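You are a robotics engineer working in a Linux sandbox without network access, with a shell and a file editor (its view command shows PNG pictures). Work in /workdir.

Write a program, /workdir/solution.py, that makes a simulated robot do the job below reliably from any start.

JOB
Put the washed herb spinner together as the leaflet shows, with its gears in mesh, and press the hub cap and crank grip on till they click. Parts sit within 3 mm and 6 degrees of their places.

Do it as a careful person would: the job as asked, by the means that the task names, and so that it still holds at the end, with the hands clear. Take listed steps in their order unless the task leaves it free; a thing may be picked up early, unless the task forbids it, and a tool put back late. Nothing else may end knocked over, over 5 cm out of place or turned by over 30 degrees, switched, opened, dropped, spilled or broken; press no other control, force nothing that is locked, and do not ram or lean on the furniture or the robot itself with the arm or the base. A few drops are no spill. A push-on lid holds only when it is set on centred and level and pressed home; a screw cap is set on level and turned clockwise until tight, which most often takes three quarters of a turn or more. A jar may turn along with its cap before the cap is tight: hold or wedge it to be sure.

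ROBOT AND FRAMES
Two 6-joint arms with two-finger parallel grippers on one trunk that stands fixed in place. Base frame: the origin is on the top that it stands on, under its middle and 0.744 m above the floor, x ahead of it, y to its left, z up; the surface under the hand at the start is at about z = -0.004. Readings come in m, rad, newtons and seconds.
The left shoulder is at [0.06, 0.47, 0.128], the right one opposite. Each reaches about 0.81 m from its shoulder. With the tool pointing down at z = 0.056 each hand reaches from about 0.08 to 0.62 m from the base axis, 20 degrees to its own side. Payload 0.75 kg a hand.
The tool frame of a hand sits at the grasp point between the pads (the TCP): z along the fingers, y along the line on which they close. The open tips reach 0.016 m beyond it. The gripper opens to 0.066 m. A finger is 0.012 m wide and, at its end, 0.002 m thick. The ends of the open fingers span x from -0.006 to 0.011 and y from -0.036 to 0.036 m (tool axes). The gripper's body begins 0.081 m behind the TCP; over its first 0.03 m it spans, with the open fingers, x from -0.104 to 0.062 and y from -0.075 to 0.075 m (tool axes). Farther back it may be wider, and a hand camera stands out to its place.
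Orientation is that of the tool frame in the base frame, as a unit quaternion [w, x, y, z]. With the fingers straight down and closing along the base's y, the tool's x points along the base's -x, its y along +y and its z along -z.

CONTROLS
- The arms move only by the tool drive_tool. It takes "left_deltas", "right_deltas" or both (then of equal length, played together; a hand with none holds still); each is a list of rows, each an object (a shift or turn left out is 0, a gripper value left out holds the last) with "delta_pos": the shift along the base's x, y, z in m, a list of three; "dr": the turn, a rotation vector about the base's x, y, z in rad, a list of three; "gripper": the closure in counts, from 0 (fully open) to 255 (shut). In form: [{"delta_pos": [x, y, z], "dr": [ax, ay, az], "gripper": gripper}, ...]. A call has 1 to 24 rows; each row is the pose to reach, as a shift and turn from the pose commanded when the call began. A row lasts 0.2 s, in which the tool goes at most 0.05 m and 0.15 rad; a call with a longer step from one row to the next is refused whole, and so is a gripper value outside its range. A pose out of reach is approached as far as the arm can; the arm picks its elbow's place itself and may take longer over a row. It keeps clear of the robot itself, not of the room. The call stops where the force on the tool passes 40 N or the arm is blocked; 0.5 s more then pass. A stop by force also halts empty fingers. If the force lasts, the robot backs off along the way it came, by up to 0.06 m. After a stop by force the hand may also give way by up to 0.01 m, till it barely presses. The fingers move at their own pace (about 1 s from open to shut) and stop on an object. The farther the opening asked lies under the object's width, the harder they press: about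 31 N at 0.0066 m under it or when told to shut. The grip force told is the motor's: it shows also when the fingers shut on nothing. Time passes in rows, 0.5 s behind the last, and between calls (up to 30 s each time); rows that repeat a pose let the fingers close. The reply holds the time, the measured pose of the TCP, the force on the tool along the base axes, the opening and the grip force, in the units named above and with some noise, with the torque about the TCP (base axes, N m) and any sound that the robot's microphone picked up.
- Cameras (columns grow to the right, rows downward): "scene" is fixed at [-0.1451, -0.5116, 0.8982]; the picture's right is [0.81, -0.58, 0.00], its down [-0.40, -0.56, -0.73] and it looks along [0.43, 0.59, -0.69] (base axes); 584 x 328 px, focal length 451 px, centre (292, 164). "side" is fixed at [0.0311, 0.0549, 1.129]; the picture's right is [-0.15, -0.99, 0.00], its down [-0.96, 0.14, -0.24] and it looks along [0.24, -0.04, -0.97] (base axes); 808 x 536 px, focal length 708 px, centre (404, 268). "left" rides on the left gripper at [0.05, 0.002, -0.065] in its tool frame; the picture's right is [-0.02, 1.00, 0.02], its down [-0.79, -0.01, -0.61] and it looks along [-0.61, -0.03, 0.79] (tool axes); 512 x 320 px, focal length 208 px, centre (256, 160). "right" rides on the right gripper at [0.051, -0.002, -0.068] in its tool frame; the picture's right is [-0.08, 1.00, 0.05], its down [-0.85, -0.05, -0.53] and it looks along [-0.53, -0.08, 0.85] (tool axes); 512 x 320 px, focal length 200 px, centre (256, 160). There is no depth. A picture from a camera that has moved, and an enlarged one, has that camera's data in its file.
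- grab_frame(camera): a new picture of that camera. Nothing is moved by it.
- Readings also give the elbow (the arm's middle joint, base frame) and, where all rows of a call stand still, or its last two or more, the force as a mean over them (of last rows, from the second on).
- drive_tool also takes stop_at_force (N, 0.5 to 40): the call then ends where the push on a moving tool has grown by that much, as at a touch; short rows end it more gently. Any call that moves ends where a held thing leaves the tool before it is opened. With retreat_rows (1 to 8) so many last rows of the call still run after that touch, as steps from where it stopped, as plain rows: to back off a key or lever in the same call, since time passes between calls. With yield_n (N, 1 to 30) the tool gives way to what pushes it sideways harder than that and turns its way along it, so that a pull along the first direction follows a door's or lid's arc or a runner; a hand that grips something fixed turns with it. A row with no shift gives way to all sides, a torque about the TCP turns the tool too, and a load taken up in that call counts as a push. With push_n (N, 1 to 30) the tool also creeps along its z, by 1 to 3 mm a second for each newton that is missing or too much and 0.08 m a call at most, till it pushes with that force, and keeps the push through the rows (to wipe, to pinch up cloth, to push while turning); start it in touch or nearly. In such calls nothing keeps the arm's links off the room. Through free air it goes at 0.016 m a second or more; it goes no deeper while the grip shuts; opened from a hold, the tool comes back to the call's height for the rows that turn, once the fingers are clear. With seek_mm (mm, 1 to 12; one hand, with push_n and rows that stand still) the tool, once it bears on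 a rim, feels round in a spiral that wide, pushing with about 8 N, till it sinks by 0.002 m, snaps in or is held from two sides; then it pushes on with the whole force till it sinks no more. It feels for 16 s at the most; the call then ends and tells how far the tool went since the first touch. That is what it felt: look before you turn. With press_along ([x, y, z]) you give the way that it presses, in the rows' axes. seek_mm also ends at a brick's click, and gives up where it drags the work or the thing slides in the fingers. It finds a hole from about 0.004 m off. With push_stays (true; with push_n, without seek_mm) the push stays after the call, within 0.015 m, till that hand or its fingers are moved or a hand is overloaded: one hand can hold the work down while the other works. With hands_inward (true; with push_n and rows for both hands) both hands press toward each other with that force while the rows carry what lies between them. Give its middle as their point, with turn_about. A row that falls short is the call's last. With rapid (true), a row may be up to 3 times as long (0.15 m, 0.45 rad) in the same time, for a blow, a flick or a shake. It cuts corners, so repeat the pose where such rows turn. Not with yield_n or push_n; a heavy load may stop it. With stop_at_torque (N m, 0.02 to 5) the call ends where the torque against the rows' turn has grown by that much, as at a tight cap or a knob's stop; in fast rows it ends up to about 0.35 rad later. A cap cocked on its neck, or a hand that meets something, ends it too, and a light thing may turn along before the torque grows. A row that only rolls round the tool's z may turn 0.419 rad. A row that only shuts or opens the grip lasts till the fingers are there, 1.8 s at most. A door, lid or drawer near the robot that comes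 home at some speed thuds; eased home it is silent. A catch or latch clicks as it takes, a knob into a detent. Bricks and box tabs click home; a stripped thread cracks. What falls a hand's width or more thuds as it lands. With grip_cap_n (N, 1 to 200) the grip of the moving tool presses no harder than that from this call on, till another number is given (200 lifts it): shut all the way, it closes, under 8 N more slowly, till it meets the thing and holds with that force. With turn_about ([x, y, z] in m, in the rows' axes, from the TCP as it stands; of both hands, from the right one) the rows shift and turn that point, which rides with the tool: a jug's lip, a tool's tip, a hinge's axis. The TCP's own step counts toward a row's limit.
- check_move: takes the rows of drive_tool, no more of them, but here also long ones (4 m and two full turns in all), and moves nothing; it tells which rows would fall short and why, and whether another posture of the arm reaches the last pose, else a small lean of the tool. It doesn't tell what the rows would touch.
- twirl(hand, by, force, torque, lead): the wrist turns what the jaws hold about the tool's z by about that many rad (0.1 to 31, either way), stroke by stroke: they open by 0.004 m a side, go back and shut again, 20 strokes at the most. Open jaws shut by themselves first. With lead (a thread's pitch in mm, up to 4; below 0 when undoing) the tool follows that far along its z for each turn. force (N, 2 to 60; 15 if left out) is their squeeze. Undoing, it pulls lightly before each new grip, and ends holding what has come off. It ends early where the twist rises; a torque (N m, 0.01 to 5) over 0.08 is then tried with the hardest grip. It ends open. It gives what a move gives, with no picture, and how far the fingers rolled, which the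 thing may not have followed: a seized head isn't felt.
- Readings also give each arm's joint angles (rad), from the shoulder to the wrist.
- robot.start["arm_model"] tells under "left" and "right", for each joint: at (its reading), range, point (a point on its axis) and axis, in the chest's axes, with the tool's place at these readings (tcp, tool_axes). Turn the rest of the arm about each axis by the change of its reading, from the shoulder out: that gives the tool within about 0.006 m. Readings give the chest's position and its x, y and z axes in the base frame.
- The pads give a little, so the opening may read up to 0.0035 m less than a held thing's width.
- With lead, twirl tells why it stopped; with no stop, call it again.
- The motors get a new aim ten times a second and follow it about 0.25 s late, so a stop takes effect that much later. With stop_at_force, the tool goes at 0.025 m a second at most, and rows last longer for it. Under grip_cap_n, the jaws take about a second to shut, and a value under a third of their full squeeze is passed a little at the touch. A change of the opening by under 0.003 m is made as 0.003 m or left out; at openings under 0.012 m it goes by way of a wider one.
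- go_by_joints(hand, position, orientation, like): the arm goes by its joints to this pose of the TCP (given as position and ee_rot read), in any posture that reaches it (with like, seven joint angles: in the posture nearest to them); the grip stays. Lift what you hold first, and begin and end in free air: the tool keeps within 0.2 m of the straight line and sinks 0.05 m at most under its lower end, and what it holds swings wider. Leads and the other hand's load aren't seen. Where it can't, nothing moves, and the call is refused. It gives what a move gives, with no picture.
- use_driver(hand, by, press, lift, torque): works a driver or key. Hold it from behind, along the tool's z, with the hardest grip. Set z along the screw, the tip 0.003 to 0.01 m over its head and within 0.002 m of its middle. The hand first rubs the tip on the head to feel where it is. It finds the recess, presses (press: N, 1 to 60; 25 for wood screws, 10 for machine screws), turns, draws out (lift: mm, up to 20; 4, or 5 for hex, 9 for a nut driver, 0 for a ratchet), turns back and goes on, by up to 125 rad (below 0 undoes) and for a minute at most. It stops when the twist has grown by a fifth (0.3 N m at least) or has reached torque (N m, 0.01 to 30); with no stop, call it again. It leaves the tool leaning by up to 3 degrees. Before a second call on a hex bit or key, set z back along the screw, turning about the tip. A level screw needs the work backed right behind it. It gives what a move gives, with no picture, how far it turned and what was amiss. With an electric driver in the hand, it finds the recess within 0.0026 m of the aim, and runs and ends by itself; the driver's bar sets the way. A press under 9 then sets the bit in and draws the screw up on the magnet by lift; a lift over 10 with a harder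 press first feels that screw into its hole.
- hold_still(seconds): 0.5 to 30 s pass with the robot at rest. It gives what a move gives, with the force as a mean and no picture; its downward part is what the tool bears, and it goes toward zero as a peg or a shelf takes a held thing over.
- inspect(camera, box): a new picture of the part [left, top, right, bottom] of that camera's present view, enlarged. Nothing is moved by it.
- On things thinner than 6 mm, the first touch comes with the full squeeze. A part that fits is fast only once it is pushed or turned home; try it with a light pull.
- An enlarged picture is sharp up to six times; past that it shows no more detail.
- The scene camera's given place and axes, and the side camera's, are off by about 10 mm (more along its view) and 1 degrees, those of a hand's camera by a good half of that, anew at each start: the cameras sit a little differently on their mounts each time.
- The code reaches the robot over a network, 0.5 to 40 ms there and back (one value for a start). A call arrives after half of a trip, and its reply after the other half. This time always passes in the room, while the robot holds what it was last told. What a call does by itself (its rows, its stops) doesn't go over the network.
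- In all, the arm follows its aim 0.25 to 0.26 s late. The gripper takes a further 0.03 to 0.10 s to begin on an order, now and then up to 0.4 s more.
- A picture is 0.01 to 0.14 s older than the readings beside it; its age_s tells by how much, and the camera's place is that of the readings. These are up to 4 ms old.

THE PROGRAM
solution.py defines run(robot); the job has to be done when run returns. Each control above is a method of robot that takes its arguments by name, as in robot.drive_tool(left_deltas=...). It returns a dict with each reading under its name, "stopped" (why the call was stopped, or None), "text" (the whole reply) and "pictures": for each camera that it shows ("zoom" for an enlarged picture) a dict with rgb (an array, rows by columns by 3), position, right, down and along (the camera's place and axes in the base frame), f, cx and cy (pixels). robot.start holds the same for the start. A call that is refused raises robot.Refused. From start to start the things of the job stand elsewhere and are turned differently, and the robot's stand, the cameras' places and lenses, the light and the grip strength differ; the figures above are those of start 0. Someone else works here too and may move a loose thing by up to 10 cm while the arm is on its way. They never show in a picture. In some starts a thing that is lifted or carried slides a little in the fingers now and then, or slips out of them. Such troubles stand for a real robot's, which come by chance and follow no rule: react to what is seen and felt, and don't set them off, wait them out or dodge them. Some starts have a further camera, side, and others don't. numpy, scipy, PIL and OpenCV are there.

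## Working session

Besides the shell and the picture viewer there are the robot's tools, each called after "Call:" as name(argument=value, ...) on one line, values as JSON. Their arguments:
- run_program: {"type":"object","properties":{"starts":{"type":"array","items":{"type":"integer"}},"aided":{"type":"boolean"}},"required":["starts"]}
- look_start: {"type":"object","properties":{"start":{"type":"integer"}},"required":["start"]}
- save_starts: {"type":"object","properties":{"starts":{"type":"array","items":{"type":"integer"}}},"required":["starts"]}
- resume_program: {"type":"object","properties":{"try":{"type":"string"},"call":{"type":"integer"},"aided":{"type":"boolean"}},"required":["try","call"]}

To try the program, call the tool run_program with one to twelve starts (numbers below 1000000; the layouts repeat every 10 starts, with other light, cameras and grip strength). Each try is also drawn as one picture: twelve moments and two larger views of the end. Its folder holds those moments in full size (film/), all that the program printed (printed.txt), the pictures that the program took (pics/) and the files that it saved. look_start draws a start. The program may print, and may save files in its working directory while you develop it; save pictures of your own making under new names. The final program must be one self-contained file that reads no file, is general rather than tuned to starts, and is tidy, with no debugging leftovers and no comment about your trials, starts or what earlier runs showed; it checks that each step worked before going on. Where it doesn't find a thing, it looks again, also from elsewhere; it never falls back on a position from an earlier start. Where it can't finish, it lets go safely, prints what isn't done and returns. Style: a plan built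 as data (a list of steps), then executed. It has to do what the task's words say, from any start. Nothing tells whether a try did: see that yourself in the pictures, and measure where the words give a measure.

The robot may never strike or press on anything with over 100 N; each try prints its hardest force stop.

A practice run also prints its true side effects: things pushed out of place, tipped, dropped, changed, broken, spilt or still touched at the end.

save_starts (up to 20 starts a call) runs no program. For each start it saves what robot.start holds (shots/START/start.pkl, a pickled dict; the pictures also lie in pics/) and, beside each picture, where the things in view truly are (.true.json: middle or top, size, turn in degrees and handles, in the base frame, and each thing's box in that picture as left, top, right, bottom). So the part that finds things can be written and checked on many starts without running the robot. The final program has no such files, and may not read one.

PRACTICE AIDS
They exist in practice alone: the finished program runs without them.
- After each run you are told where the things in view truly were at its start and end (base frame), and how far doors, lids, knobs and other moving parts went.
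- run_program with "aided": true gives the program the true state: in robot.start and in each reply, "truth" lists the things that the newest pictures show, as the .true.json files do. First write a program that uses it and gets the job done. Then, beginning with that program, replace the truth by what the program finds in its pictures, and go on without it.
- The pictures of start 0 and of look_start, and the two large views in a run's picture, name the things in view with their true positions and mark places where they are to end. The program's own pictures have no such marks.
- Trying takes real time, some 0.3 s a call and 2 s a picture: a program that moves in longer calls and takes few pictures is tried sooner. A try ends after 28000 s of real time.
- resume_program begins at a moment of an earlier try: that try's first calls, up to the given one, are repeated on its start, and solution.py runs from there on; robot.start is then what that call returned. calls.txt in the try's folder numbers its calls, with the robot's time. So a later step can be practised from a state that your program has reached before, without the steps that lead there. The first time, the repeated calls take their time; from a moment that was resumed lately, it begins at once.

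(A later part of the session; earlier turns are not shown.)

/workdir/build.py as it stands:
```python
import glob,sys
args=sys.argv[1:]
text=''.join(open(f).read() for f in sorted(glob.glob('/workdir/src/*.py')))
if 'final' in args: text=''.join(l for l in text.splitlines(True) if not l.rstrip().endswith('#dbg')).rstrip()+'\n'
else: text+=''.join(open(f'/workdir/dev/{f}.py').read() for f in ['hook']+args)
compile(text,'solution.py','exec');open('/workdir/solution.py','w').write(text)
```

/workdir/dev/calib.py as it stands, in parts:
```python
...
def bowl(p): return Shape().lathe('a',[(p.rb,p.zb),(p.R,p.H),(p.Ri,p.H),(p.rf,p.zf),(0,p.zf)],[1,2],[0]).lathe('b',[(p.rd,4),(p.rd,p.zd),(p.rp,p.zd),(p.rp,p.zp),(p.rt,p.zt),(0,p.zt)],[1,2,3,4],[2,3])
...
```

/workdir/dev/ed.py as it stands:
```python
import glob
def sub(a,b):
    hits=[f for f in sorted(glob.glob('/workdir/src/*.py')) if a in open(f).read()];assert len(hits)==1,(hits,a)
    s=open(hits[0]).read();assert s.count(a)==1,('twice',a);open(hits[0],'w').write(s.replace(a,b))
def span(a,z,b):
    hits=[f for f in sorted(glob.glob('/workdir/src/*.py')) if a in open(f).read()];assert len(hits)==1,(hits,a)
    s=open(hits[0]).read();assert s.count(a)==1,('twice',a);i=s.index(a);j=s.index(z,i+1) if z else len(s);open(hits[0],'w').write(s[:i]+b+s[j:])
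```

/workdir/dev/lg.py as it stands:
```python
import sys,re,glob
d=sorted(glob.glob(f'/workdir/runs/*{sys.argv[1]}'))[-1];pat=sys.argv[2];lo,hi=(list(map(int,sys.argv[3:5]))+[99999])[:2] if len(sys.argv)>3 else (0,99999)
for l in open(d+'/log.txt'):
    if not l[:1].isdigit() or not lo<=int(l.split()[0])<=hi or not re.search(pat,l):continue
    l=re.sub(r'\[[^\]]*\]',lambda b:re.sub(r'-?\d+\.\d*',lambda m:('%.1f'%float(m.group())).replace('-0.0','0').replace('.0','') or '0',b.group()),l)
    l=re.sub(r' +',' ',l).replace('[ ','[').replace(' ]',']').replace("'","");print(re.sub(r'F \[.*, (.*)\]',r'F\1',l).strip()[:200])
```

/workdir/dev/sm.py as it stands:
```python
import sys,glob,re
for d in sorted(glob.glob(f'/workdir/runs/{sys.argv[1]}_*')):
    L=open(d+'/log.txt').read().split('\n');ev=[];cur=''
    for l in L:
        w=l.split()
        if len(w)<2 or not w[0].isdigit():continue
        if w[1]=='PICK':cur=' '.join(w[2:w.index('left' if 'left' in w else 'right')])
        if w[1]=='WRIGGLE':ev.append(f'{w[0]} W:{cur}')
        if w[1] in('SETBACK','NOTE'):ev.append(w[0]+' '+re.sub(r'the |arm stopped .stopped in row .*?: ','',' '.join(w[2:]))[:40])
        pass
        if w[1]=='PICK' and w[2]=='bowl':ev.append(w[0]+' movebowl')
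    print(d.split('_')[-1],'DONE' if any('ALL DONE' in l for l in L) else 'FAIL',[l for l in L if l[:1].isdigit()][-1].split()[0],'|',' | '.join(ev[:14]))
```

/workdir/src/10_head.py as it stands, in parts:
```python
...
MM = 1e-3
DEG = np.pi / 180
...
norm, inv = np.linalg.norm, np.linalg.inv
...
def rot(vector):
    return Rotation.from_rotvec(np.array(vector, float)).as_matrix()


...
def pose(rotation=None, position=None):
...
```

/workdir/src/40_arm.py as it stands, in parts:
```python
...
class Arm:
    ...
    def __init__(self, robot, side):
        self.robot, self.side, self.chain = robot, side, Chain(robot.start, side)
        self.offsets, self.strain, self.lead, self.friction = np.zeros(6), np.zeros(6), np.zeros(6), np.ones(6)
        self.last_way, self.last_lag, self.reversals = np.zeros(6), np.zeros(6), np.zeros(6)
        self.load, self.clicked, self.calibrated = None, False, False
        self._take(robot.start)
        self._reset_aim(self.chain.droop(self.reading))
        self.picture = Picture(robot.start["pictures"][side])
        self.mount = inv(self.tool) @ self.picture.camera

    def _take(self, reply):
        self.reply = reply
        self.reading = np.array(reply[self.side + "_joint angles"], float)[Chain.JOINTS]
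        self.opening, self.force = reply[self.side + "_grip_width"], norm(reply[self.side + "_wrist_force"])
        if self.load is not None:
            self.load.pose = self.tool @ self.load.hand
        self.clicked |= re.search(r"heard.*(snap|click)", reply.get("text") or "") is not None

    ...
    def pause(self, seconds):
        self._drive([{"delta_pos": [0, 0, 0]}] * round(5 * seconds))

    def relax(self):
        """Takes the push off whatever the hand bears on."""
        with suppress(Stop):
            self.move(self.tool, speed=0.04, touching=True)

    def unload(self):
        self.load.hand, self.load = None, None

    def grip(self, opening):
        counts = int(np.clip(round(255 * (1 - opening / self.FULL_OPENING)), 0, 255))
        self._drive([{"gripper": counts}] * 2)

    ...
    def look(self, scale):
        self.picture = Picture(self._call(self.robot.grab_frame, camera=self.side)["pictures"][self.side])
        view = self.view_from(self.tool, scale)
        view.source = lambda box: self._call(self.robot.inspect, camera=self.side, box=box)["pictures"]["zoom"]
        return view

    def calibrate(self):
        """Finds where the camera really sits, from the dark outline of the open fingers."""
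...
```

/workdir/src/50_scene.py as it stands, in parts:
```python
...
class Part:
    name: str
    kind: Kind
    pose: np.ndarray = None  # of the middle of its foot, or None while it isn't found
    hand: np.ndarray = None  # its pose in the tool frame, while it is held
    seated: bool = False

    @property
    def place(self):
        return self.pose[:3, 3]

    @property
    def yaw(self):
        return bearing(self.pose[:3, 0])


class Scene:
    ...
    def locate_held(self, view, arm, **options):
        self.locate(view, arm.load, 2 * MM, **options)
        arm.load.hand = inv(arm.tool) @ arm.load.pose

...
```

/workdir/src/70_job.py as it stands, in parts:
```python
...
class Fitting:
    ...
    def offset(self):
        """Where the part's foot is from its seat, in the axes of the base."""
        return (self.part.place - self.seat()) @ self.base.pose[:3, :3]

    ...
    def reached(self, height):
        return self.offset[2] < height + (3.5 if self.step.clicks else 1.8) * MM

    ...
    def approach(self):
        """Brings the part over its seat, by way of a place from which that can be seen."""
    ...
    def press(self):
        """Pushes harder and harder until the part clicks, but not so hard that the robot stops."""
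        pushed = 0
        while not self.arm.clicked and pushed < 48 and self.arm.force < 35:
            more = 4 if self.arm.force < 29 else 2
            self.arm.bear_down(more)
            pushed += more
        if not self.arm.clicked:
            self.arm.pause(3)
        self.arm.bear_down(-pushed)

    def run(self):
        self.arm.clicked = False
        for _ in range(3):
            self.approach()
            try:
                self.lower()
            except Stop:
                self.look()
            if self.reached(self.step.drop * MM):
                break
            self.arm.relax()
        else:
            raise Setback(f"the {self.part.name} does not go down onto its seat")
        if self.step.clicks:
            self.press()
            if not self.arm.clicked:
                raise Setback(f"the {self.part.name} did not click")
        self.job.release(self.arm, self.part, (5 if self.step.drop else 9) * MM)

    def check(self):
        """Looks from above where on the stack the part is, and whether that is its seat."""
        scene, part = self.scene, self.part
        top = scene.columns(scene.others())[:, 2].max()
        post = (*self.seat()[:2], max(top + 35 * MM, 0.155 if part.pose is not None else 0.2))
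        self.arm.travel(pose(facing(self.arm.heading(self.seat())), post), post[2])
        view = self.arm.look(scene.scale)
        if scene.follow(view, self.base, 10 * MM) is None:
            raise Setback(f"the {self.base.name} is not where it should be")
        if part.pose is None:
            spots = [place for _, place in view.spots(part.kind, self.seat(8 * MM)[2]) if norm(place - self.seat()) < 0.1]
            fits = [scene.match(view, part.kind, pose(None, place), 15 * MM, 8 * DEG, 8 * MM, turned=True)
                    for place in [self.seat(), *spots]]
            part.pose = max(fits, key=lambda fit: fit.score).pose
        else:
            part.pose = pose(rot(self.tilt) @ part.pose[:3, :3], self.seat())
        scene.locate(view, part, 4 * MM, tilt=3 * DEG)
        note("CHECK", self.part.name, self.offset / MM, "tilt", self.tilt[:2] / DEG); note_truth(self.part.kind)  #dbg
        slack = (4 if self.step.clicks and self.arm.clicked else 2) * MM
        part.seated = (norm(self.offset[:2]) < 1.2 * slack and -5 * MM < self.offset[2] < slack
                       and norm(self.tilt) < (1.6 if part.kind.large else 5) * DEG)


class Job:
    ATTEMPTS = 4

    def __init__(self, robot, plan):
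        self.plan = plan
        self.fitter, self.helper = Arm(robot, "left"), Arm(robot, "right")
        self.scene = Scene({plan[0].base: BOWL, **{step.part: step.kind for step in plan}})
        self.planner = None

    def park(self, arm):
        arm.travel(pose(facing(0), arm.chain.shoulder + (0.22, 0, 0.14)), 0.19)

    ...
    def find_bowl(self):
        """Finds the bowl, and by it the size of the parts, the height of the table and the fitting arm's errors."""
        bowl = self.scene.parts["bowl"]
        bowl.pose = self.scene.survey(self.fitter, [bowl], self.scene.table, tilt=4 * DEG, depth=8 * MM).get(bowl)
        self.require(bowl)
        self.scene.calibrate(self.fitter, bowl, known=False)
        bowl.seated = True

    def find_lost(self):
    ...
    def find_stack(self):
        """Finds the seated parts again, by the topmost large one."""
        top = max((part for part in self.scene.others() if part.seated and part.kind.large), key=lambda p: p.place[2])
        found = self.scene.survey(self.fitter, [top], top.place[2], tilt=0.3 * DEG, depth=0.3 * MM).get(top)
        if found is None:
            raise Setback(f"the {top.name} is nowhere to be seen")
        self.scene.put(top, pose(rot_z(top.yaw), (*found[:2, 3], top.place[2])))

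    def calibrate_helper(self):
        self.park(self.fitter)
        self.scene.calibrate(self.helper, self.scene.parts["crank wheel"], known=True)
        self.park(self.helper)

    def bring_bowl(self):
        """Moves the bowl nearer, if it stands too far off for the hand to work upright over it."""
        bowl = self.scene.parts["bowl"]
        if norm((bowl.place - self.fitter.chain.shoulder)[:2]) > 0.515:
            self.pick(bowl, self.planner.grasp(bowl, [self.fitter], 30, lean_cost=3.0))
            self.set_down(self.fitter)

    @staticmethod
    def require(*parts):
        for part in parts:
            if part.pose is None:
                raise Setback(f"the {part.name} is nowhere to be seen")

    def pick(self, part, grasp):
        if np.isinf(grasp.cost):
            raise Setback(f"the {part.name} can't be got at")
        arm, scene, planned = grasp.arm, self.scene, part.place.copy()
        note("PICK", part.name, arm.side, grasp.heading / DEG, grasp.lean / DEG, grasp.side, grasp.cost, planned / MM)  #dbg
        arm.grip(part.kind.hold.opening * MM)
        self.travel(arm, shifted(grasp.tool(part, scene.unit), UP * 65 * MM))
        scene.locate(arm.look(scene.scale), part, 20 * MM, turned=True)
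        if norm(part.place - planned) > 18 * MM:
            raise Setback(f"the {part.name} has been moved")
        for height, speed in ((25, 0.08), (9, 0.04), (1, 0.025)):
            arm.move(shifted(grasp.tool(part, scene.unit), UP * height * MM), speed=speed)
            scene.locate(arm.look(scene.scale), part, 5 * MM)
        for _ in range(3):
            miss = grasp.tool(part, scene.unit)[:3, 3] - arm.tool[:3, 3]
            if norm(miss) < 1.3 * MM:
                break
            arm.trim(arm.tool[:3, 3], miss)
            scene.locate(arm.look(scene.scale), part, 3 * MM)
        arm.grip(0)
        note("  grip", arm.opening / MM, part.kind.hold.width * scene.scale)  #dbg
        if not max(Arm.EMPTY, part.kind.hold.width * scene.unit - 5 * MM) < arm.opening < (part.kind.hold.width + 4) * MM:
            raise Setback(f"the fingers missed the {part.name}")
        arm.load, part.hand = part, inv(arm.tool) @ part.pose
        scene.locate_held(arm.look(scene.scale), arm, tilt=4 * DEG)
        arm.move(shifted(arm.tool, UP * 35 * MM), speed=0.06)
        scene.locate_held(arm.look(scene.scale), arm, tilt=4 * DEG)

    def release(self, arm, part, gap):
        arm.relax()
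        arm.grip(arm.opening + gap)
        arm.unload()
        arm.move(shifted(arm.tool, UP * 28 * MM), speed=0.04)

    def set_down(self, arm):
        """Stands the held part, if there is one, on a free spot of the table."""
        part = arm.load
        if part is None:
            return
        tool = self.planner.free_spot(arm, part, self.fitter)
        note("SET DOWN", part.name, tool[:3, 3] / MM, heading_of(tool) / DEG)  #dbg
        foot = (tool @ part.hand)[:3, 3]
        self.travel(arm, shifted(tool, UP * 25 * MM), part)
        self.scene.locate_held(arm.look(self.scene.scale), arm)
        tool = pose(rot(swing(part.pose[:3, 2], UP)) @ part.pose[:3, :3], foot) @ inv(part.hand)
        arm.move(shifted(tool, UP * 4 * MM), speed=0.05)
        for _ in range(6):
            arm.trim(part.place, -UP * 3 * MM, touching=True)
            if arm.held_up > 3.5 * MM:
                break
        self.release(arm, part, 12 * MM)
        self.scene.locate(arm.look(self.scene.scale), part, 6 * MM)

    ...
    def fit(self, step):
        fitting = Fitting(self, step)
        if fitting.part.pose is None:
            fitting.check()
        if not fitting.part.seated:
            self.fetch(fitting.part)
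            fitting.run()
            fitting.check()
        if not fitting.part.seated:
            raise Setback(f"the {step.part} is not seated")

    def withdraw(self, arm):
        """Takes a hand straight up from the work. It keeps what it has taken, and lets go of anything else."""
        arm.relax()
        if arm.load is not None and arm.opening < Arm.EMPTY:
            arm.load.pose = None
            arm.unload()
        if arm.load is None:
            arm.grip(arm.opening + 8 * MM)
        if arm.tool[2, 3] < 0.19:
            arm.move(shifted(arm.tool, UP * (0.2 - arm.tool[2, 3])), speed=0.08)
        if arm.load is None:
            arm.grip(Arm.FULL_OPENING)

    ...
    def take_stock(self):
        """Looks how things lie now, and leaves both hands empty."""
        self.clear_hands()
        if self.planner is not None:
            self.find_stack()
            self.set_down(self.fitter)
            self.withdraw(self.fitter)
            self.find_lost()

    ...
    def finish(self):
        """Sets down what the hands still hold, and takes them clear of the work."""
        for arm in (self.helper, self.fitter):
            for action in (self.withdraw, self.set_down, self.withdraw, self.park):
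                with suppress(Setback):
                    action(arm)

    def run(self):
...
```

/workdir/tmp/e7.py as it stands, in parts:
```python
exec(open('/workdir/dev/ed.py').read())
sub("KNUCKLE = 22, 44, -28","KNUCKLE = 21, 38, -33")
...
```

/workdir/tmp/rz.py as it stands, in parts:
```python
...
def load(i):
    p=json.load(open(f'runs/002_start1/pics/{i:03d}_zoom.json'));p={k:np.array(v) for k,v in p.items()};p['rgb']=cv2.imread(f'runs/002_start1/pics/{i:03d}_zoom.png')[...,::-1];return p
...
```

```bash
cd /workdir && cat > tmp/e8.py <<'EOF'
exec(open('dev/ed.py').read())
# the click belongs to the part
sub('''    seated: bool = False

    @property
    def place''','''    seated: bool = False
    clicked: bool = False

    @property
    def place''')
sub('self.load, self.clicked, self.calibrated = None, False, False','self.load, self.calibrated = None, False')
sub('''            self.load.pose = self.tool @ self.load.hand
        self.clicked |= re''','''            self.load.pose = self.tool @ self.load.hand
            self.load.clicked |= re''')
sub('while not self.arm.clicked and pushed','while not self.part.clicked and pushed')
sub('''        if not self.arm.clicked:
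            self.arm.pause(3)''','''        if not self.part.clicked:
            self.arm.pause(3)''')
sub('''        self.arm.clicked = False
        for _ in range(3):
            self.approach()''','''        for _ in range(3):
            self.approach()''')
sub('''            if self.reached(self.step.drop * MM):
                break
            self.arm.relax()''','''            if self.reached(self.step.drop * MM) or self.part.clicked:
                break
            self.arm.relax()''')
sub('''            if not self.arm.clicked:
                raise''','''            if not self.part.clicked:
                raise''')
sub('''        slack = (4 if self.step.clicks and self.arm.clicked else 2) * MM
        part.seated = (norm(self.offset[:2]) < 1.2 * slack and -5 * MM < self.offset[2] < slack
                       and norm(self.tilt) < (1.6 if part.kind.large else 5) * DEG)''','''        slack = (4 if self.step.clicks else 2) * MM
        part.seated = (norm(self.offset[:2]) < 1.2 * slack and -5 * MM < self.offset[2] < slack
                       and norm(self.tilt) < (1.6 if part.kind.large else 5) * DEG
                       and (part.clicked or not self.step.clicks))''')
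sub('''        arm.load, part.hand = part, inv(arm.tool) @ part.pose
''','''        arm.load, part.hand, part.clicked = part, inv(arm.tool) @ part.pose, False
''')
sub('''            arm.unload()
        if arm.load is None:
            arm.grip(arm.opening + 8 * MM)''','''            arm.unload()
        elif arm.load is not None and arm.load.clicked:
            arm.unload()
        if arm.load is None:
            arm.grip(arm.opening + 8 * MM)''')
sub('''It keeps what it has taken, and lets go of anything else."""''','''It keeps a loose load, and lets go of anything else."""''')
sub('''        if fitting.part.pose is None:
            fitting.check()''','''        if fitting.part.pose is None or norm(fitting.offset) < 10 * MM:
            fitting.check()''')
# the bowl counts as seated once it stands where the work is done
sub('''        self.scene.calibrate(self.fitter, bowl, known=False)
        bowl.seated = True
''','''        self.scene.calibrate(self.fitter, bowl, known=False)
''')
sub('''        bowl = self.scene.parts["bowl"]
        if norm(''','''        bowl = self.scene.parts["bowl"]
        self.require(bowl)
        if norm(''')
sub('''            self.set_down(self.fitter)

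    @staticmethod''','''            self.set_down(self.fitter)
        bowl.seated = True

    @staticmethod''')
sub('''        self.park(self.fitter)
        self.scene.calibrate(self.helper, self.scene.parts["crank wheel"], known=True)''','''        wheel = self.scene.parts["crank wheel"]
        self.require(wheel)
        self.park(self.fitter)
        self.scene.calibrate(self.helper, wheel, known=True)''')
sub('''        if self.planner is not None:
            self.find_stack()
''','''        if self.scene.parts["bowl"].seated:
            self.find_stack()
        if self.planner is not None:
''')
sub('''        self.scene.locate_held(arm.look(self.scene.scale), arm)
        tool = pose(rot(swing''','''        with suppress(Setback):
            self.scene.locate_held(arm.look(self.scene.scale), arm)
        tool = pose(rot(swing''')
EOF
python tmp/e8.py && grep -n "bring_bowl\|clicked" src/*.py && python dev/lg.py 020_start44 'PICK|SETBACK|SET DOWN' | head -20
```

```text
src/40_arm.py:114:            self.load.clicked |= re.search(r"heard.*(snap|click)", reply.get("text") or "") is not None
src/50_scene.py:10:    clicked: bool = False
src/70_job.py:189:        while not self.part.clicked and pushed < 48 and self.arm.force < 35:
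src/70_job.py:193:        if not self.part.clicked:
src/70_job.py:204:            if self.reached(self.step.drop * MM) or self.part.clicked:
src/70_job.py:211:            if not self.part.clicked:
src/70_job.py:236:                       and (part.clicked or not self.step.clicks))
src/70_job.py:287:    def bring_bowl(self):
src/70_job.py:325:        arm.load, part.hand, part.clicked = part, inv(arm.tool) @ part.pose, False
src/70_job.py:389:        elif arm.load is not None and arm.load.clicked:
src/70_job.py:435:            for task in (self.clear_hands, self.find_bowl, self.find_parts, self.calibrate_helper, self.bring_bowl):
113 PICK basket left -45.0 0.0 -1 0.0 [245.1 366 -6.9]
198 PICK drive plate left -15.0 0.0 1 0.02 [455.6 403.4 -5]
252 PICK lid left -60.0 40.0 -1 2.11 [468.8 -71.8 -5]
276 SETBACK the drive plate is not where it should be
309 SETBACK the bowl is nowhere to be seen
339 SETBACK the bowl is nowhere to be seen
370 SETBACK the bowl is nowhere to be seen
379 SET DOWN lid [355.9 372 23.6] 0.09
```

```bash
cd /workdir && cat > tmp/e9.py <<'EOF'
exec(open('dev/ed.py').read())
span('''        slack = (4 if self.step.clicks else 2) * MM''','''

class Job''','''        if self.step.clicks:
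            part.seated = part.clicked and norm(self.offset) < 8 * MM
        else:
            part.seated = (norm(self.offset[:2]) < 2.4 * MM and -5 * MM < self.offset[2] < 2 * MM
                           and norm(self.tilt) < (1.6 if part.kind.large else 5) * DEG)
''')
EOF
python tmp/e9.py && python build.py
```

```text
(no output)
```

Call:
run_program(starts=[43,44,52,53,54,55,56,57,58,59], aided=true)

```text
start 43: the program ran to its end; ended at 629 s after 946 calls; force stops 0; side effects: none; picture: runs/021_start43/film.png
truly, at the start (base frame, m): spinner bowl middle [0.367, 0.237, 0.038], turned -86.0 degrees; spinner basket middle [0.438, 0.434, 0.029], turned -74.0 degrees; drive plate middle [0.286, 0.413, 0.026], turned -70.0 degrees; spinner lid middle [0.455, 0.041, 0.012], turned -91.0 degrees; pinion gear middle [0.365, -0.064, 0.008], turned -120.0 degrees; idler gear middle [0.206, 0.243, 0.008], turned -44.0 degrees; idler gear middle [0.261, 0.194, 0.008], turned -91.0 degrees; idler gear middle [0.348, 0.533, 0.008], turned -116.0 degrees; crank wheel middle [0.318, 0.027, 0.02], turned -77.0 degrees; hub cap middle [0.218, -0.023, 0.006], turned 99.0 degrees; crank grip middle [0.214, 0.147, 0.013], turned 138.0 degrees; carbon cartridge middle [0.345, -0.331, 0.045], turned -83.0 degrees; filter base middle [0.483, -0.537, 0.022], turned -107.0 degrees; resin cartridge middle [0.418, -0.291, 0.045], turned -66.0 degrees; seal ring middle [0.326, -0.625, 0.01], turned -85.0 degrees; sediment cartridge middle [0.487, -0.271, 0.045], turned -30.0 degrees
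truly, at the end (base frame, m): spinner bowl middle [0.367, 0.236, 0.038], turned -86.0 degrees; spinner basket middle [0.367, 0.236, 0.038], turned -98.0 degrees; drive plate middle [0.368, 0.235, 0.088], turned -85.0 degrees; spinner lid middle [0.368, 0.235, 0.083], turned -154.0 degrees; pinion gear middle [0.368, 0.235, 0.09], turned 99.0 degrees; idler gear middle [0.345, 0.224, 0.09], turned -18.0 degrees; idler gear middle [0.369, 0.261, 0.09], turned -118.0 degrees; idler gear middle [0.389, 0.221, 0.09], turned -141.0 degrees; crank wheel middle [0.368, 0.235, 0.103], turned -123.0 degrees; hub cap middle [0.368, 0.235, 0.112], turned 59.0 degrees; crank grip middle [0.349, 0.206, 0.121], turned 153.0 degrees; seal ring middle [0.301, -0.459, 0.015], turned -90.0 degrees; purple lolly stick middle [0.27, 0.632, 0.047], turned -70.0 degrees; seal ring middle [0.3, -0.558, 0.015], turned -90.0 degrees; carbon cartridge middle [0.345, -0.331, 0.045], turned -83.0 degrees; seal rest middle [0.3, -0.558, 0.006], turned -90.0 degrees

start 44: the program ran to its end; ended at 319 s after 393 calls; force stops 0; side effects: none; picture: runs/021_start44/film.png
truly, at the start (base frame, m): spinner bowl middle [0.408, 0.157, 0.033], turned -84.0 degrees; spinner basket middle [0.246, 0.369, 0.023], turned -121.0 degrees; drive plate middle [0.455, 0.406, 0.02], turned -80.0 degrees; spinner lid middle [0.468, -0.068, 0.007], turned -103.0 degrees; pinion gear middle [0.237, 0.5, 0.003], turned -98.0 degrees; idler gear middle [0.262, 0.233, 0.003], turned -93.0 degrees; idler gear middle [0.225, 0.157, 0.003], turned -84.0 degrees; idler gear middle [0.327, -0.175, 0.003], turned -127.0 degrees; crank wheel middle [0.282, -0.045, 0.015], turned -83.0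 degrees; hub cap middle [0.256, 0.041, 0.001], turned 112.0 degrees; crank grip middle [0.358, -0.103, 0.007], turned 102.0 degrees; sediment cartridge middle [0.485, -0.409, 0.04], turned -105.0 degrees; filter housing middle [0.343, -0.33, 0.051], turned 102.0 degrees; filter base middle [0.405, -0.563, 0.016], turned -113.0 degrees; resin cartridge middle [0.284, -0.381, 0.04], turned -107.0 degrees; seal ring middle [0.237, -0.504, 0.009], turned -108.0 degrees
truly, at the end (base frame, m): spinner bowl middle [0.408, 0.157, 0.033], turned -85.0 degrees; spinner basket middle [0.408, 0.157, 0.032], turned -130.0 degrees; drive plate middle [0.409, 0.156, 0.081], turned -110.0 degrees; spinner lid middle [0.372, 0.416, 0.007], turned -36.0 degrees; pinion gear middle [0.237, 0.5, 0.003], turned -98.0 degrees; idler gear middle [0.262, 0.233, 0.003], turned -93.0 degrees; idler gear middle [0.225, 0.157, 0.003], turned -84.0 degrees; idler gear middle [0.327, -0.175, 0.003], turned -127.0 degrees; crank wheel middle [0.282, -0.045, 0.015], turned -83.0 degrees; hub cap middle [0.256, 0.041, 0.001], turned 112.0 degrees; crank grip middle [0.358, -0.103, 0.007], turned 102.0 degrees; resin cartridge middle [0.284, -0.381, 0.04], turned -107.0 degrees; purple lolly stick middle [0.278, 0.612, 0.042], turned -91.0 degrees; carbon cartridge middle [0.217, -0.375, 0.04], turned -78.0 degrees; filter housing middle [0.343, -0.33, 0.051], turned 102.0 degrees; orange lolly stick middle [0.353, 0.611, 0.042], turned -91.0 degrees
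Not fitted: lid, pinion, idler 1, idler 2, idler 3, crank wheel, hub cap, crank grip - the drive plate is nowhere to be seen

start 52: the program ran to its end; ended at 302 s after 391 calls; force stops 0; side effects: none; picture: runs/021_start52/film.png
truly, at the start (base frame, m): spinner bowl middle [0.449, 0.158, 0.039], turned -63.0 degrees; spinner basket middle [0.477, 0.378, 0.029], turned -102.0 degrees; drive plate middle [0.315, 0.378, 0.026], turned -80.0 degrees; spinner lid middle [0.483, -0.02, 0.012], turned -83.0 degrees; pinion gear middle [0.245, 0.233, 0.008], turned -87.0 degrees; idler gear middle [0.308, 0.491, 0.008], turned -116.0 degrees; idler gear middle [0.318, 0.15, 0.008], turned -108.0 degrees; idler gear middle [0.304, 0.071, 0.008], turned -82.0 degrees; crank wheel middle [0.289, -0.04, 0.02], turned -61.0 degrees; hub cap middle [0.424, -0.161, 0.006], turned 73.0 degrees; crank grip middle [0.294, -0.113, 0.013], turned 60.0 degrees; filter housing middle [0.366, -0.208, 0.06], turned 66.0 degrees; filter housing middle [0.293, -0.251, 0.06], turned 112.0 degrees; filter housing middle [0.515, -0.241, 0.06], turned 31.0 degrees; resin cartridge middle [0.352, -0.331, 0.045], turned -121.0 degrees; carbon cartridge middle [0.294, -0.372, 0.045], turned -99.0 degrees
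truly, at the end (base frame, m): spinner bowl middle [0.45, 0.159, 0.039], turned -61.0 degrees; spinner basket middle [0.45, 0.159, 0.038], turned -103.0 degrees; drive plate middle [0.45, 0.159, 0.089], turned -110.0 degrees; spinner lid middle [0.447, 0.612, 0.056], turned -133.0 degrees; pinion gear middle [0.245, 0.233, 0.008], turned -87.0 degrees; idler gear middle [0.308, 0.491, 0.008], turned -116.0 degrees; idler gear middle [0.318, 0.15, 0.008], turned -108.0 degrees; idler gear middle [0.304, 0.071, 0.008], turned -82.0 degrees; crank wheel middle [0.289, -0.04, 0.02], turned -61.0 degrees; hub cap middle [0.424, -0.161, 0.006], turned 73.0 degrees; crank grip middle [0.294, -0.113, 0.013], turned 60.0 degrees; carbon cartridge middle [0.294, -0.372, 0.045], turned -99.0 degrees; purple lolly stick middle [0.254, 0.627, 0.047], turned -82.0 degrees; seal ring middle [0.196, -0.455, 0.015], turned -71.0 degrees; seal ring middle [0.227, -0.542, 0.015], turned -71.0 degrees; resin cartridge middle [0.352, -0.331, 0.045], turned -121.0 degrees
Not fitted: lid, pinion, idler 1, idler 2, idler 3, crank wheel, hub cap, crank grip - the left arm stopped (stopped in row 8 (left hand): the held thing left the tool; the commanded pose is now the measured one)

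start 53: the program ran to its end; ended at 545 s after 856 calls; force stops 0; side effects: none; picture: runs/021_start53/film.png
truly, at the start (base frame, m): spinner bowl middle [0.367, 0.237, 0.038], turned -86.0 degrees; spinner basket middle [0.438, 0.434, 0.029], turned -74.0 degrees; drive plate middle [0.286, 0.413, 0.026], turned -70.0 degrees; spinner lid middle [0.455, 0.041, 0.012], turned -91.0 degrees; pinion gear middle [0.365, -0.064, 0.008], turned -120.0 degrees; idler gear middle [0.206, 0.243, 0.008], turned -44.0 degrees; idler gear middle [0.261, 0.194, 0.008], turned -91.0 degrees; idler gear middle [0.348, 0.533, 0.008], turned -116.0 degrees; crank wheel middle [0.318, 0.027, 0.02], turned -77.0 degrees; hub cap middle [0.218, -0.023, 0.006], turned 99.0 degrees; crank grip middle [0.214, 0.147, 0.013], turned 138.0 degrees; seal ring middle [0.301, -0.459, 0.015], turned -90.0 degrees; carbon cartridge middle [0.345, -0.331, 0.045], turned -83.0 degrees; filter base middle [0.483, -0.537, 0.022], turned -107.0 degrees; seal ring middle [0.3, -0.558, 0.015], turned -90.0 degrees; seal rest middle [0.3, -0.558, 0.006], turned -90.0 degrees
truly, at the end (base frame, m): spinner bowl middle [0.368, 0.237, 0.038], turned -86.0 degrees; spinner basket middle [0.368, 0.236, 0.038], turned -103.0 degrees; drive plate middle [0.368, 0.237, 0.088], turned -85.0 degrees; spinner lid middle [0.368, 0.237, 0.083], turned -137.0 degrees; pinion gear middle [0.368, 0.237, 0.09], turned -138.0 degrees; idler gear middle [0.35, 0.22, 0.09], turned -13.0 degrees; idler gear middle [0.363, 0.262, 0.09], turned -136.0 degrees; idler gear middle [0.393, 0.23, 0.09], turned -163.0 degrees; crank wheel middle [0.369, 0.237, 0.103], turned -128.0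 degrees; hub cap middle [0.368, 0.237, 0.112], turned 67.0 degrees; crank grip middle [0.348, 0.21, 0.121], turned 153.0 degrees; seal ring middle [0.301, -0.459, 0.015], turned -90.0 degrees; purple lolly stick middle [0.27, 0.632, 0.047], turned -70.0 degrees; seal ring middle [0.3, -0.558, 0.015], turned -90.0 degrees; carbon cartridge middle [0.345, -0.331, 0.045], turned -83.0 degrees; seal rest middle [0.3, -0.558, 0.006], turned -90.0 degrees

start 54: the program ran to its end; ended at 783 s after 1145 calls; force stops 0; side effects: none; picture: runs/021_start54/film.png
truly, at the start (base frame, m): spinner bowl middle [0.408, 0.157, 0.033], turned -84.0 degrees; spinner basket middle [0.246, 0.369, 0.023], turned -121.0 degrees; drive plate middle [0.455, 0.406, 0.02], turned -80.0 degrees; spinner lid middle [0.468, -0.069, 0.007], turned -103.0 degrees; pinion gear middle [0.237, 0.499, 0.003], turned -98.0 degrees; idler gear middle [0.262, 0.233, 0.003], turned -93.0 degrees; idler gear middle [0.225, 0.157, 0.003], turned -84.0 degrees; idler gear middle [0.327, -0.175, 0.003], turned -127.0 degrees; crank wheel middle [0.282, -0.045, 0.015], turned -83.0 degrees; hub cap middle [0.256, 0.041, 0.001], turned 112.0 degrees; crank grip middle [0.357, -0.103, 0.007], turned 102.0 degrees; filter housing middle [0.404, -0.228, 0.051], turned 142.0 degrees; filter housing middle [0.281, -0.259, 0.051], turned 109.0 degrees; filter housing middle [0.343, -0.33, 0.051], turned 102.0 degrees; purple lolly stick middle [0.279, 0.612, 0.042], turned -91.0 degrees; carbon cartridge middle [0.217, -0.375, 0.04], turned -78.0 degrees
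truly, at the end (base frame, m): spinner bowl middle [0.321, 0.136, 0.033], turned -84.0 degrees; spinner basket middle [0.321, 0.135, 0.032], turned -131.0 degrees; drive plate middle [0.321, 0.134, 0.081], turned -109.0 degrees; spinner lid middle [0.321, 0.135, 0.077], turned -84.0 degrees; pinion gear middle [0.321, 0.134, 0.084], turned 126.0 degrees; idler gear middle [0.297, 0.144, 0.084], turned -81.0 degrees; idler gear middle [0.341, 0.149, 0.084], turned -134.0 degrees; idler gear middle [0.324, 0.11, 0.084], turned 60.0 degrees; crank wheel middle [0.321, 0.134, 0.096], turned -143.0 degrees; hub cap middle [0.321, 0.134, 0.105], turned 139.0 degrees; crank grip middle [0.294, 0.113, 0.114], turned 118.0 degrees; resin cartridge middle [0.284, -0.382, 0.04], turned -107.0 degrees; purple lolly stick middle [0.279, 0.612, 0.042], turned -91.0 degrees; carbon cartridge middle [0.217, -0.375, 0.04], turned -78.0 degrees; filter housing middle [0.343, -0.33, 0.051], turned 102.0 degrees; orange lolly stick middle [0.354, 0.611, 0.042], turned -91.0 degrees

start 55: the program ran to its end; ended at 627 s after 963 calls; force stops 0; side effects: none; picture: runs/021_start55/film.png
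truly, at the start (base frame, m): spinner bowl middle [0.389, 0.118, 0.032], turned -100.0 degrees; spinner basket middle [0.529, 0.311, 0.022], turned -99.0 degrees; drive plate middle [0.358, 0.325, 0.019], turned -75.0 degrees; spinner lid middle [0.477, -0.039, 0.005], turned -74.0 degrees; pinion gear middle [0.49, 0.4, 0.001], turned -95.0 degrees; idler gear middle [0.322, -0.096, 0.001], turned -98.0 degrees; idler gear middle [0.24, 0.145, 0.001], turned -96.0 degrees; idler gear middle [0.226, 0.078, 0.001], turned -133.0 degrees; crank wheel middle [0.25, -0.042, 0.013], turned -92.0 degrees; hub cap middle [0.234, 0.248, -0.002], turned 80.0 degrees; crank grip middle [0.158, -0.138, 0.005], turned 112.0 degrees; filter housing middle [0.375, -0.254, 0.053], turned 45.0 degrees; purple lolly stick middle [0.368, 0.594, 0.04], turned -97.0 degrees; orange lolly stick middle [0.443, 0.585, 0.04], turned -97.0 degrees; green lolly stick middle [0.517, 0.577, 0.04], turned -97.0 degrees; filter housing middle [0.188, -0.309, 0.053], turned 40.0 degrees
truly, at the end (base frame, m): spinner bowl middle [0.387, 0.117, 0.032], turned -101.0 degrees; spinner basket middle [0.387, 0.116, 0.031], turned -146.0 degrees; drive plate middle [0.388, 0.116, 0.082], turned -92.0 degrees; spinner lid middle [0.387, 0.116, 0.077], turned -72.0 degrees; pinion gear middle [0.388, 0.116, 0.084], turned -151.0 degrees; idler gear middle [0.362, 0.121, 0.084], turned 88.0 degrees; idler gear middle [0.406, 0.135, 0.084], turned -32.0 degrees; idler gear middle [0.395, 0.091, 0.084], turned -106.0 degrees; crank wheel middle [0.388, 0.115, 0.097], turned -161.0 degrees; hub cap middle [0.388, 0.116, 0.106], turned 80.0 degrees; crank grip middle [0.354, 0.104, 0.115], turned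 161.0 degrees; carbon cartridge middle [0.272, -0.392, 0.038], turned -42.0 degrees; resin cartridge middle [0.352, -0.379, 0.038], turned -83.0 degrees; purple lolly stick middle [0.368, 0.594, 0.04], turned -97.0 degrees; seal ring middle [0.213, -0.482, 0.007], turned -107.0 degrees; filter housing middle [0.188, -0.309, 0.053], turned 40.0 degrees

start 56: the program ran to its end; ended at 692 s after 1010 calls; force stops 0; side effects: none; picture: runs/021_start56/film.png
truly, at the start (base frame, m): spinner bowl middle [0.395, 0.217, 0.033], turned -121.0 degrees; spinner basket middle [0.486, 0.408, 0.024], turned -106.0 degrees; drive plate middle [0.283, 0.409, 0.02], turned -60.0 degrees; spinner lid middle [0.467, -0.039, 0.007], turned -98.0 degrees; pinion gear middle [0.32, -0.101, 0.003], turned -63.0 degrees; idler gear middle [0.384, -0.114, 0.003], turned -85.0 degrees; idler gear middle [0.269, 0.179, 0.003], turned -81.0 degrees; idler gear middle [0.206, 0.142, 0.003], turned -75.0 degrees; crank wheel middle [0.282, 0.014, 0.015], turned -74.0 degrees; hub cap middle [0.272, 0.27, 0.001], turned 118.0 degrees; crank grip middle [0.385, 0.543, 0.007], turned 80.0 degrees; filter base middle [0.403, -0.508, 0.018], turned -73.0 degrees; resin cartridge middle [0.343, -0.325, 0.04], turned -124.0 degrees; sediment cartridge middle [0.504, -0.342, 0.04], turned -136.0 degrees; filter housing middle [0.474, -0.271, 0.057], turned 91.0 degrees; seal ring middle [0.233, -0.424, 0.01], turned -90.0 degrees
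truly, at the end (base frame, m): spinner bowl middle [0.396, 0.218, 0.033], turned -121.0 degrees; spinner basket middle [0.396, 0.218, 0.032], turned -139.0 degrees; drive plate middle [0.397, 0.218, 0.082], turned -75.0 degrees; spinner lid middle [0.397, 0.218, 0.078], turned -101.0 degrees; pinion gear middle [0.397, 0.218, 0.085], turned 164.0 degrees; idler gear middle [0.377, 0.235, 0.085], turned 123.0 degrees; idler gear middle [0.392, 0.193, 0.085], turned -145.0 degrees; idler gear middle [0.422, 0.227, 0.085], turned -48.0 degrees; crank wheel middle [0.397, 0.218, 0.097], turned -132.0 degrees; hub cap middle [0.397, 0.218, 0.107], turned 162.0 degrees; crank grip middle [0.374, 0.192, 0.115], turned -54.0 degrees; seal ring middle [0.233, -0.424, 0.01], turned -90.0 degrees; seal ring middle [0.233, -0.521, 0.01], turned -90.0 degrees; purple lolly stick middle [0.28, 0.632, 0.042], turned -71.0 degrees; carbon cartridge middle [0.245, -0.316, 0.04], turned -88.0 degrees; resin cartridge middle [0.343, -0.325, 0.04], turned -124.0 degrees

start 57: the program ran to its end; ended at 590 s after 888 calls; force stops 0; side effects: none; picture: runs/021_start57/film.png
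truly, at the start (base frame, m): spinner bowl middle [0.382, 0.192, 0.036], turned -80.0 degrees; spinner basket middle [0.239, 0.383, 0.026], turned -87.0 degrees; drive plate middle [0.495, 0.407, 0.022], turned -88.0 degrees; spinner lid middle [0.472, 0.044, 0.008], turned -88.0 degrees; pinion gear middle [0.248, 0.141, 0.003], turned -71.0 degrees; idler gear middle [0.294, 0.513, 0.003], turned -101.0 degrees; idler gear middle [0.342, -0.112, 0.003], turned -91.0 degrees; idler gear middle [0.184, 0.207, 0.003], turned -105.0 degrees; crank wheel middle [0.312, 0.018, 0.016], turned -105.0 degrees; hub cap middle [0.182, -0.022, 0.001], turned 118.0 degrees; crank grip middle [0.204, 0.277, 0.008], turned 57.0 degrees; resin cartridge middle [0.335, -0.353, 0.04], turned -115.0 degrees; filter base middle [0.443, -0.534, 0.017], turned -115.0 degrees; sediment cartridge middle [0.448, -0.334, 0.04], turned -108.0 degrees; filter housing middle [0.416, -0.257, 0.055], turned 113.0 degrees; seal ring middle [0.231, -0.489, 0.009], turned -83.0 degrees
truly, at the end (base frame, m): spinner bowl middle [0.383, 0.191, 0.036], turned -80.0 degrees; spinner basket middle [0.384, 0.19, 0.035], turned -83.0 degrees; drive plate middle [0.384, 0.19, 0.089], turned -119.0 degrees; spinner lid middle [0.384, 0.19, 0.084], turned 149.0 degrees; pinion gear middle [0.384, 0.19, 0.091], turned -120.0 degrees; idler gear middle [0.408, 0.204, 0.091], turned -139.0 degrees; idler gear middle [0.383, 0.163, 0.091], turned 102.0 degrees; idler gear middle [0.36, 0.204, 0.091], turned -87.0 degrees; crank wheel middle [0.384, 0.189, 0.105], turned -132.0 degrees; hub cap middle [0.384, 0.19, 0.115], turned 74.0 degrees; crank grip middle [0.359, 0.162, 0.124], turned 72.0 degrees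; resin cartridge middle [0.335, -0.353, 0.04], turned -115.0 degrees; seal ring middle [0.231, -0.489, 0.009], turned -83.0 degrees; seal rest middle [0.231, -0.489, 0.0], turned -83.0 degrees; seal ring middle [0.22, -0.398, 0.009], turned -83.0 degrees; carbon cartridge middle [0.265, -0.314, 0.04], turned -87.0 degrees

start 58: the program ran to its end; ended at 703 s after 1077 calls; force stops 0; side effects: none; picture: runs/021_start58/film.png
truly, at the start (base frame, m): spinner bowl middle [0.396, 0.136, 0.038], turned -78.0 degrees; spinner basket middle [0.299, 0.34, 0.028], turned -100.0 degrees; drive plate middle [0.486, 0.364, 0.024], turned -76.0 degrees; spinner lid middle [0.449, -0.062, 0.01], turned -78.0 degrees; pinion gear middle [0.254, 0.116, 0.005], turned -113.0 degrees; idler gear middle [0.196, 0.15, 0.005], turned -93.0 degrees; idler gear middle [0.266, 0.163, 0.005], turned -96.0 degrees; idler gear middle [0.373, 0.448, 0.005], turned -74.0 degrees; crank wheel middle [0.266, -0.055, 0.018], turned -93.0 degrees; hub cap middle [0.282, -0.143, 0.003], turned 83.0 degrees; crank grip middle [0.309, -0.205, 0.01], turned 56.0 degrees; filter housing middle [0.356, -0.247, 0.058], turned 40.0 degrees; filter housing middle [0.26, -0.287, 0.058], turned 116.0 degrees; filter housing middle [0.451, -0.306, 0.058], turned 102.0 degrees; resin cartridge middle [0.359, -0.371, 0.042], turned -108.0 degrees; orange lolly stick middle [0.35, 0.604, 0.044], turned -89.0 degrees
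truly, at the end (base frame, m): spinner bowl middle [0.339, 0.149, 0.038], turned -75.0 degrees; spinner basket middle [0.339, 0.148, 0.037], turned -111.0 degrees; drive plate middle [0.338, 0.148, 0.09], turned -104.0 degrees; spinner lid middle [0.339, 0.148, 0.085], turned -53.0 degrees; pinion gear middle [0.338, 0.148, 0.093], turned -158.0 degrees; idler gear middle [0.355, 0.126, 0.093], turned -67.0 degrees; idler gear middle [0.312, 0.145, 0.093], turned -114.0 degrees; idler gear middle [0.35, 0.173, 0.093], turned -115.0 degrees; crank wheel middle [0.338, 0.148, 0.106], turned -144.0 degrees; hub cap middle [0.338, 0.148, 0.116], turned 130.0 degrees; crank grip middle [0.308, 0.126, 0.125], turned -122.0 degrees; carbon cartridge middle [0.265, -0.386, 0.042], turned -111.0 degrees; purple lolly stick middle [0.275, 0.602, 0.044], turned -89.0 degrees; orange lolly stick middle [0.35, 0.604, 0.044], turned -89.0 degrees; resin cartridge middle [0.359, -0.371, 0.042], turned -108.0 degrees; seal ring middle [0.201, -0.5, 0.013], turned -104.0 degrees

start 59: the program ran to its end; ended at 588 s after 875 calls; force stops 0; side effects: none; picture: runs/021_start59/film.png
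truly, at the start (base frame, m): spinner bowl middle [0.38, 0.207, 0.034], turned -101.0 degrees; spinner basket middle [0.279, 0.39, 0.025], turned -108.0 degrees; drive plate middle [0.471, 0.399, 0.021], turned -90.0 degrees; spinner lid middle [0.458, 0.006, 0.008], turned -87.0 degrees; pinion gear middle [0.253, 0.084, 0.004], turned -62.0 degrees; idler gear middle [0.409, -0.142, 0.004], turned -124.0 degrees; idler gear middle [0.226, 0.155, 0.004], turned -93.0 degrees; idler gear middle [0.306, 0.505, 0.004], turned -68.0 degrees; crank wheel middle [0.305, -0.021, 0.016], turned -60.0 degrees; hub cap middle [0.162, 0.23, 0.002], turned 72.0 degrees; crank grip middle [0.332, -0.162, 0.009], turned 95.0 degrees; green lolly stick middle [0.445, 0.613, 0.043], turned -104.0 degrees; orange lolly stick middle [0.372, 0.632, 0.043], turned -104.0 degrees; filter housing middle [0.249, -0.27, 0.061], turned 99.0 degrees; filter housing middle [0.397, -0.255, 0.061], turned 96.0 degrees; purple lolly stick middle [0.3, 0.651, 0.043], turned -104.0 degrees
truly, at the end (base frame, m): spinner bowl middle [0.383, 0.206, 0.034], turned -101.0 degrees; spinner basket middle [0.383, 0.205, 0.033], turned -119.0 degrees; drive plate middle [0.383, 0.205, 0.083], turned -120.0 degrees; spinner lid middle [0.383, 0.205, 0.078], turned -103.0 degrees; pinion gear middle [0.383, 0.205, 0.085], turned -62.0 degrees; idler gear middle [0.377, 0.181, 0.085], turned -89.0 degrees; idler gear middle [0.407, 0.212, 0.085], turned -113.0 degrees; crank wheel middle [0.382, 0.205, 0.097], turned -4.0 degrees; hub cap middle [0.383, 0.205, 0.106], turned 87.0 degrees; crank grip middle [0.416, 0.203, 0.115], turned -56.0 degrees; carbon cartridge middle [0.296, -0.388, 0.041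], turned -45.0 degrees; seal ring middle [0.199, -0.464, 0.01], turned -84.0 degrees; purple lolly stick middle [0.3, 0.651, 0.043], turned -104.0 degrees; orange lolly stick middle [0.372, 0.632, 0.043], turned -104.0 degrees; resin cartridge middle [0.321, -0.318, 0.041], turned -72.0 degrees; seal ring middle [0.21, -0.559, 0.01], turned -84.0 degrees
```

```bash
cd /workdir && python dev/sm.py 021; python dev/lg.py 021_start44 'see|spot|PEEK|SETBACK|CHECK|PICK|grip' 240 300 | cut -c1-190; echo; python dev/lg.py 021_start52 'PEEK|SETBACK|CHECK|PICK|grip|SET DOWN|see lid' 240 400 | cut -c1-170
```

```text
start43 DONE 946 | 618 W:idler 3 | 757 hub cap did not click
start44 FAIL 393 | 265 unmarked | 268 unmarked | 271 unmarked | 271 seat of lid can't be made out | 303 drive plate is nowhere to be seen | 334 drive plate is nowhere to be seen | 366 drive plate is nowhere to be seen
start52 FAIL 391 | 237 W:drive plate | 280 unmarked | 283 unmarked | 286 unmarked | 286 seat of lid can't be made out | 317 drive plate is nowhere to be seen | 347 drive plate is nowhere to be seen | 376 left held thing left tool; commanded pos
start53 DONE 856 | 87 basket has been moved | 106 basket has been moved | 813 W:crank grip
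start54 DONE 1145 | 18 bowl is not where it should be | 764 W:crank wheel | 778 unmarked | 783 unmarked | 788 unmarked | 788 seat of crank wheel can't be made out | 1074 W:crank grip
start55 DONE 963 | 177 W:basket | 406 W:pinion | 482 W:idler 1 | 588 W:idler 2 | 758 W:crank wheel
start56 DONE 1010 | 264 unmarked | 267 unmarked | 270 unmarked | 270 seat of lid can't be made out
start57 DONE 888 | 285 W:lid | 302 unmarked | 607 W:idler 2 | 846 W:crank grip
start58 DONE 1077 | 257 unmarked | 674 W:crank wheel | 746 crank wheel does not come in line with i
start59 DONE 875 | 335 W:lid
242 see bowl 0.8 165 d [-0.4 0.5 -0.6 0.1 0.1 0] z -5.69 tilt [0.1 -0.1] yaw -0.1
243 see drive plate 0.66 260 {shaft: 0.51, hex: 0.48} d [1.1 -0.7 0 -0.1 -0.1 1.3] z 55.88 tilt [0 -0.1] yaw -48.3
243 CHECK drive plate [1.1 -0.7 0] tilt [0.1 0.1]
243 PICK lid left -60.0 40.0 -1 2.11 [466.5 -70.3 -5.2]
247 see lid 0.67 452 {pins: 0.57} d [1.9 2.5 0.1 0.1 -0.2 0] z -5.08 tilt [-0.2 -0.1] yaw 16.9
250 see lid 0.68 566 {pins: 0.68} d [-0.4 0.1 -0.4 0 0 0.1] z -5.48 tilt [-0.2 -0.1] yaw 17.0
253 see lid 0.67 505 {pins: 0.7} d [-0.2 0.2 0.6 0 0 0.1] z -4.93 tilt [-0.1 -0.1] yaw 17.1
256 see lid 0.66 448 {pins: 0.66} d [0.2 -0.1 -0.1 0 -0.1 0] z -5.03 tilt [-0.2 -0.1] yaw 17.1
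257 grip 2.2 3.11
259 see lid 0.66 356 {pins: 0.69} d [-2 3.4 -0.5 0 0.1 4.6] z -5.49 tilt [-0.1 -0.1] yaw 21.7
262 see lid 0.67 356 {pins: 0.69} d [0 0 -0.1 -0.1 0.1 0] z 35.29 tilt [-0.1 0.5] yaw 21.2
265 see lid 0.66 379 {pins: 0.7} d [1 -1.5 -1.8 -3 -1.7 1.4] z 117.18 tilt [-1 2] yaw 37.9
265 PEEK [1.1 24 53.2] False
268 see lid 0.67 377 {pins: 0.7} d [0 0 0 0 0 0] z 129.83 tilt [-1.6 3.8] yaw 37.8
268 PEEK [-20.1 -7.9 65.8] False
271 see lid 0.67 376 {pins: 0.69} d [0 0 0 0 0 0] z 124.07 tilt [-1.8 2.7] yaw 37.4
271 PEEK [7.6 -23.5 60.1] False
271 SETBACK the seat of the lid cant be made out

252 CHECK drive plate [-0.1 0.8 -0.1] tilt [0.1 0.1]
252 PICK lid left -45.0 30.0 -1 1.88 [485.7 -22.9 -1]
256 see lid 0.67 480 {pins: 0.54} d [2.5 3.9 1.7 0.3 -0.2 0.2] z 0.67 tilt [-0.2 -0.3] yaw 36.7
259 see lid 0.68 503 {pins: 0.66} d [-1 -0.2 -0.7 0.1 0.1 -0.1] z -0.06 tilt [-0.1 -0.4] yaw 36.6
262 see lid 0.64 445 {pins: 0.64} d [0.6 0.1 0.2 -0.1 0 0.1] z 0.16 tilt [-0.1 -0.4] yaw 36.7
265 see lid 0.63 395 {pins: 0.66} d [0.1 0.3 0 0.1 0 -0.1] z 0.14 tilt [-0.1 -0.4] yaw 36.6
268 see lid 0.64 372 {pins: 0.63} d [0.1 -0.1 -0.4 0 -0.1 0.1] z -0.3 tilt [-0.2 -0.5] yaw 36.8
271 see lid 0.64 365 {pins: 0.62} d [-0.4 -0.2 -0.2 0 0 0] z -0.53 tilt [-0.2 -0.5] yaw 36.7
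272 grip 2.1 3.22
274 see lid 0.69 270 {pins: 0.69} d [-1.8 1.9 0.1 -0.1 0 3.2] z -0.42 tilt [-0.2 -0.4] yaw 39.9
277 see lid 0.67 271 {pins: 0.71} d [0 0 -0.1 -0.1 0.1 -0.1] z 31.65 tilt [0 -0.1] yaw 39.9
280 see lid 0.62 272 {pins: 0.7} d [-0.1 0.1 -0.2 0 0.2 0] z 131.93 tilt [0 -0.4] yaw 10.1
280 PEEK [-22.1 15.7 60.8] False
283 see lid 0.65 273 {pins: 0.7} d [-0.1 0 -0.1 0 0.1 -0.1] z 136.07 tilt [0 -0.1] yaw 9.7
283 PEEK [19.6 -16.3 64.9] False
286 see lid 0.63 274 {pins: 0.7} d [0 0 0 0 0 0] z 133.03 tilt [0.5 0.2] yaw 10.2
286 PEEK [-24.8 6.2 61.9] False
286 SETBACK the seat of the lid cant be made out
317 SETBACK the drive plate is nowhere to be seen
347 SETBACK the drive plate is nowhere to be seen
376 SETBACK the left arm stopped (stopped in row 8 (left hand): the held thing left the tool; the commanded pose is now the measured one)
```

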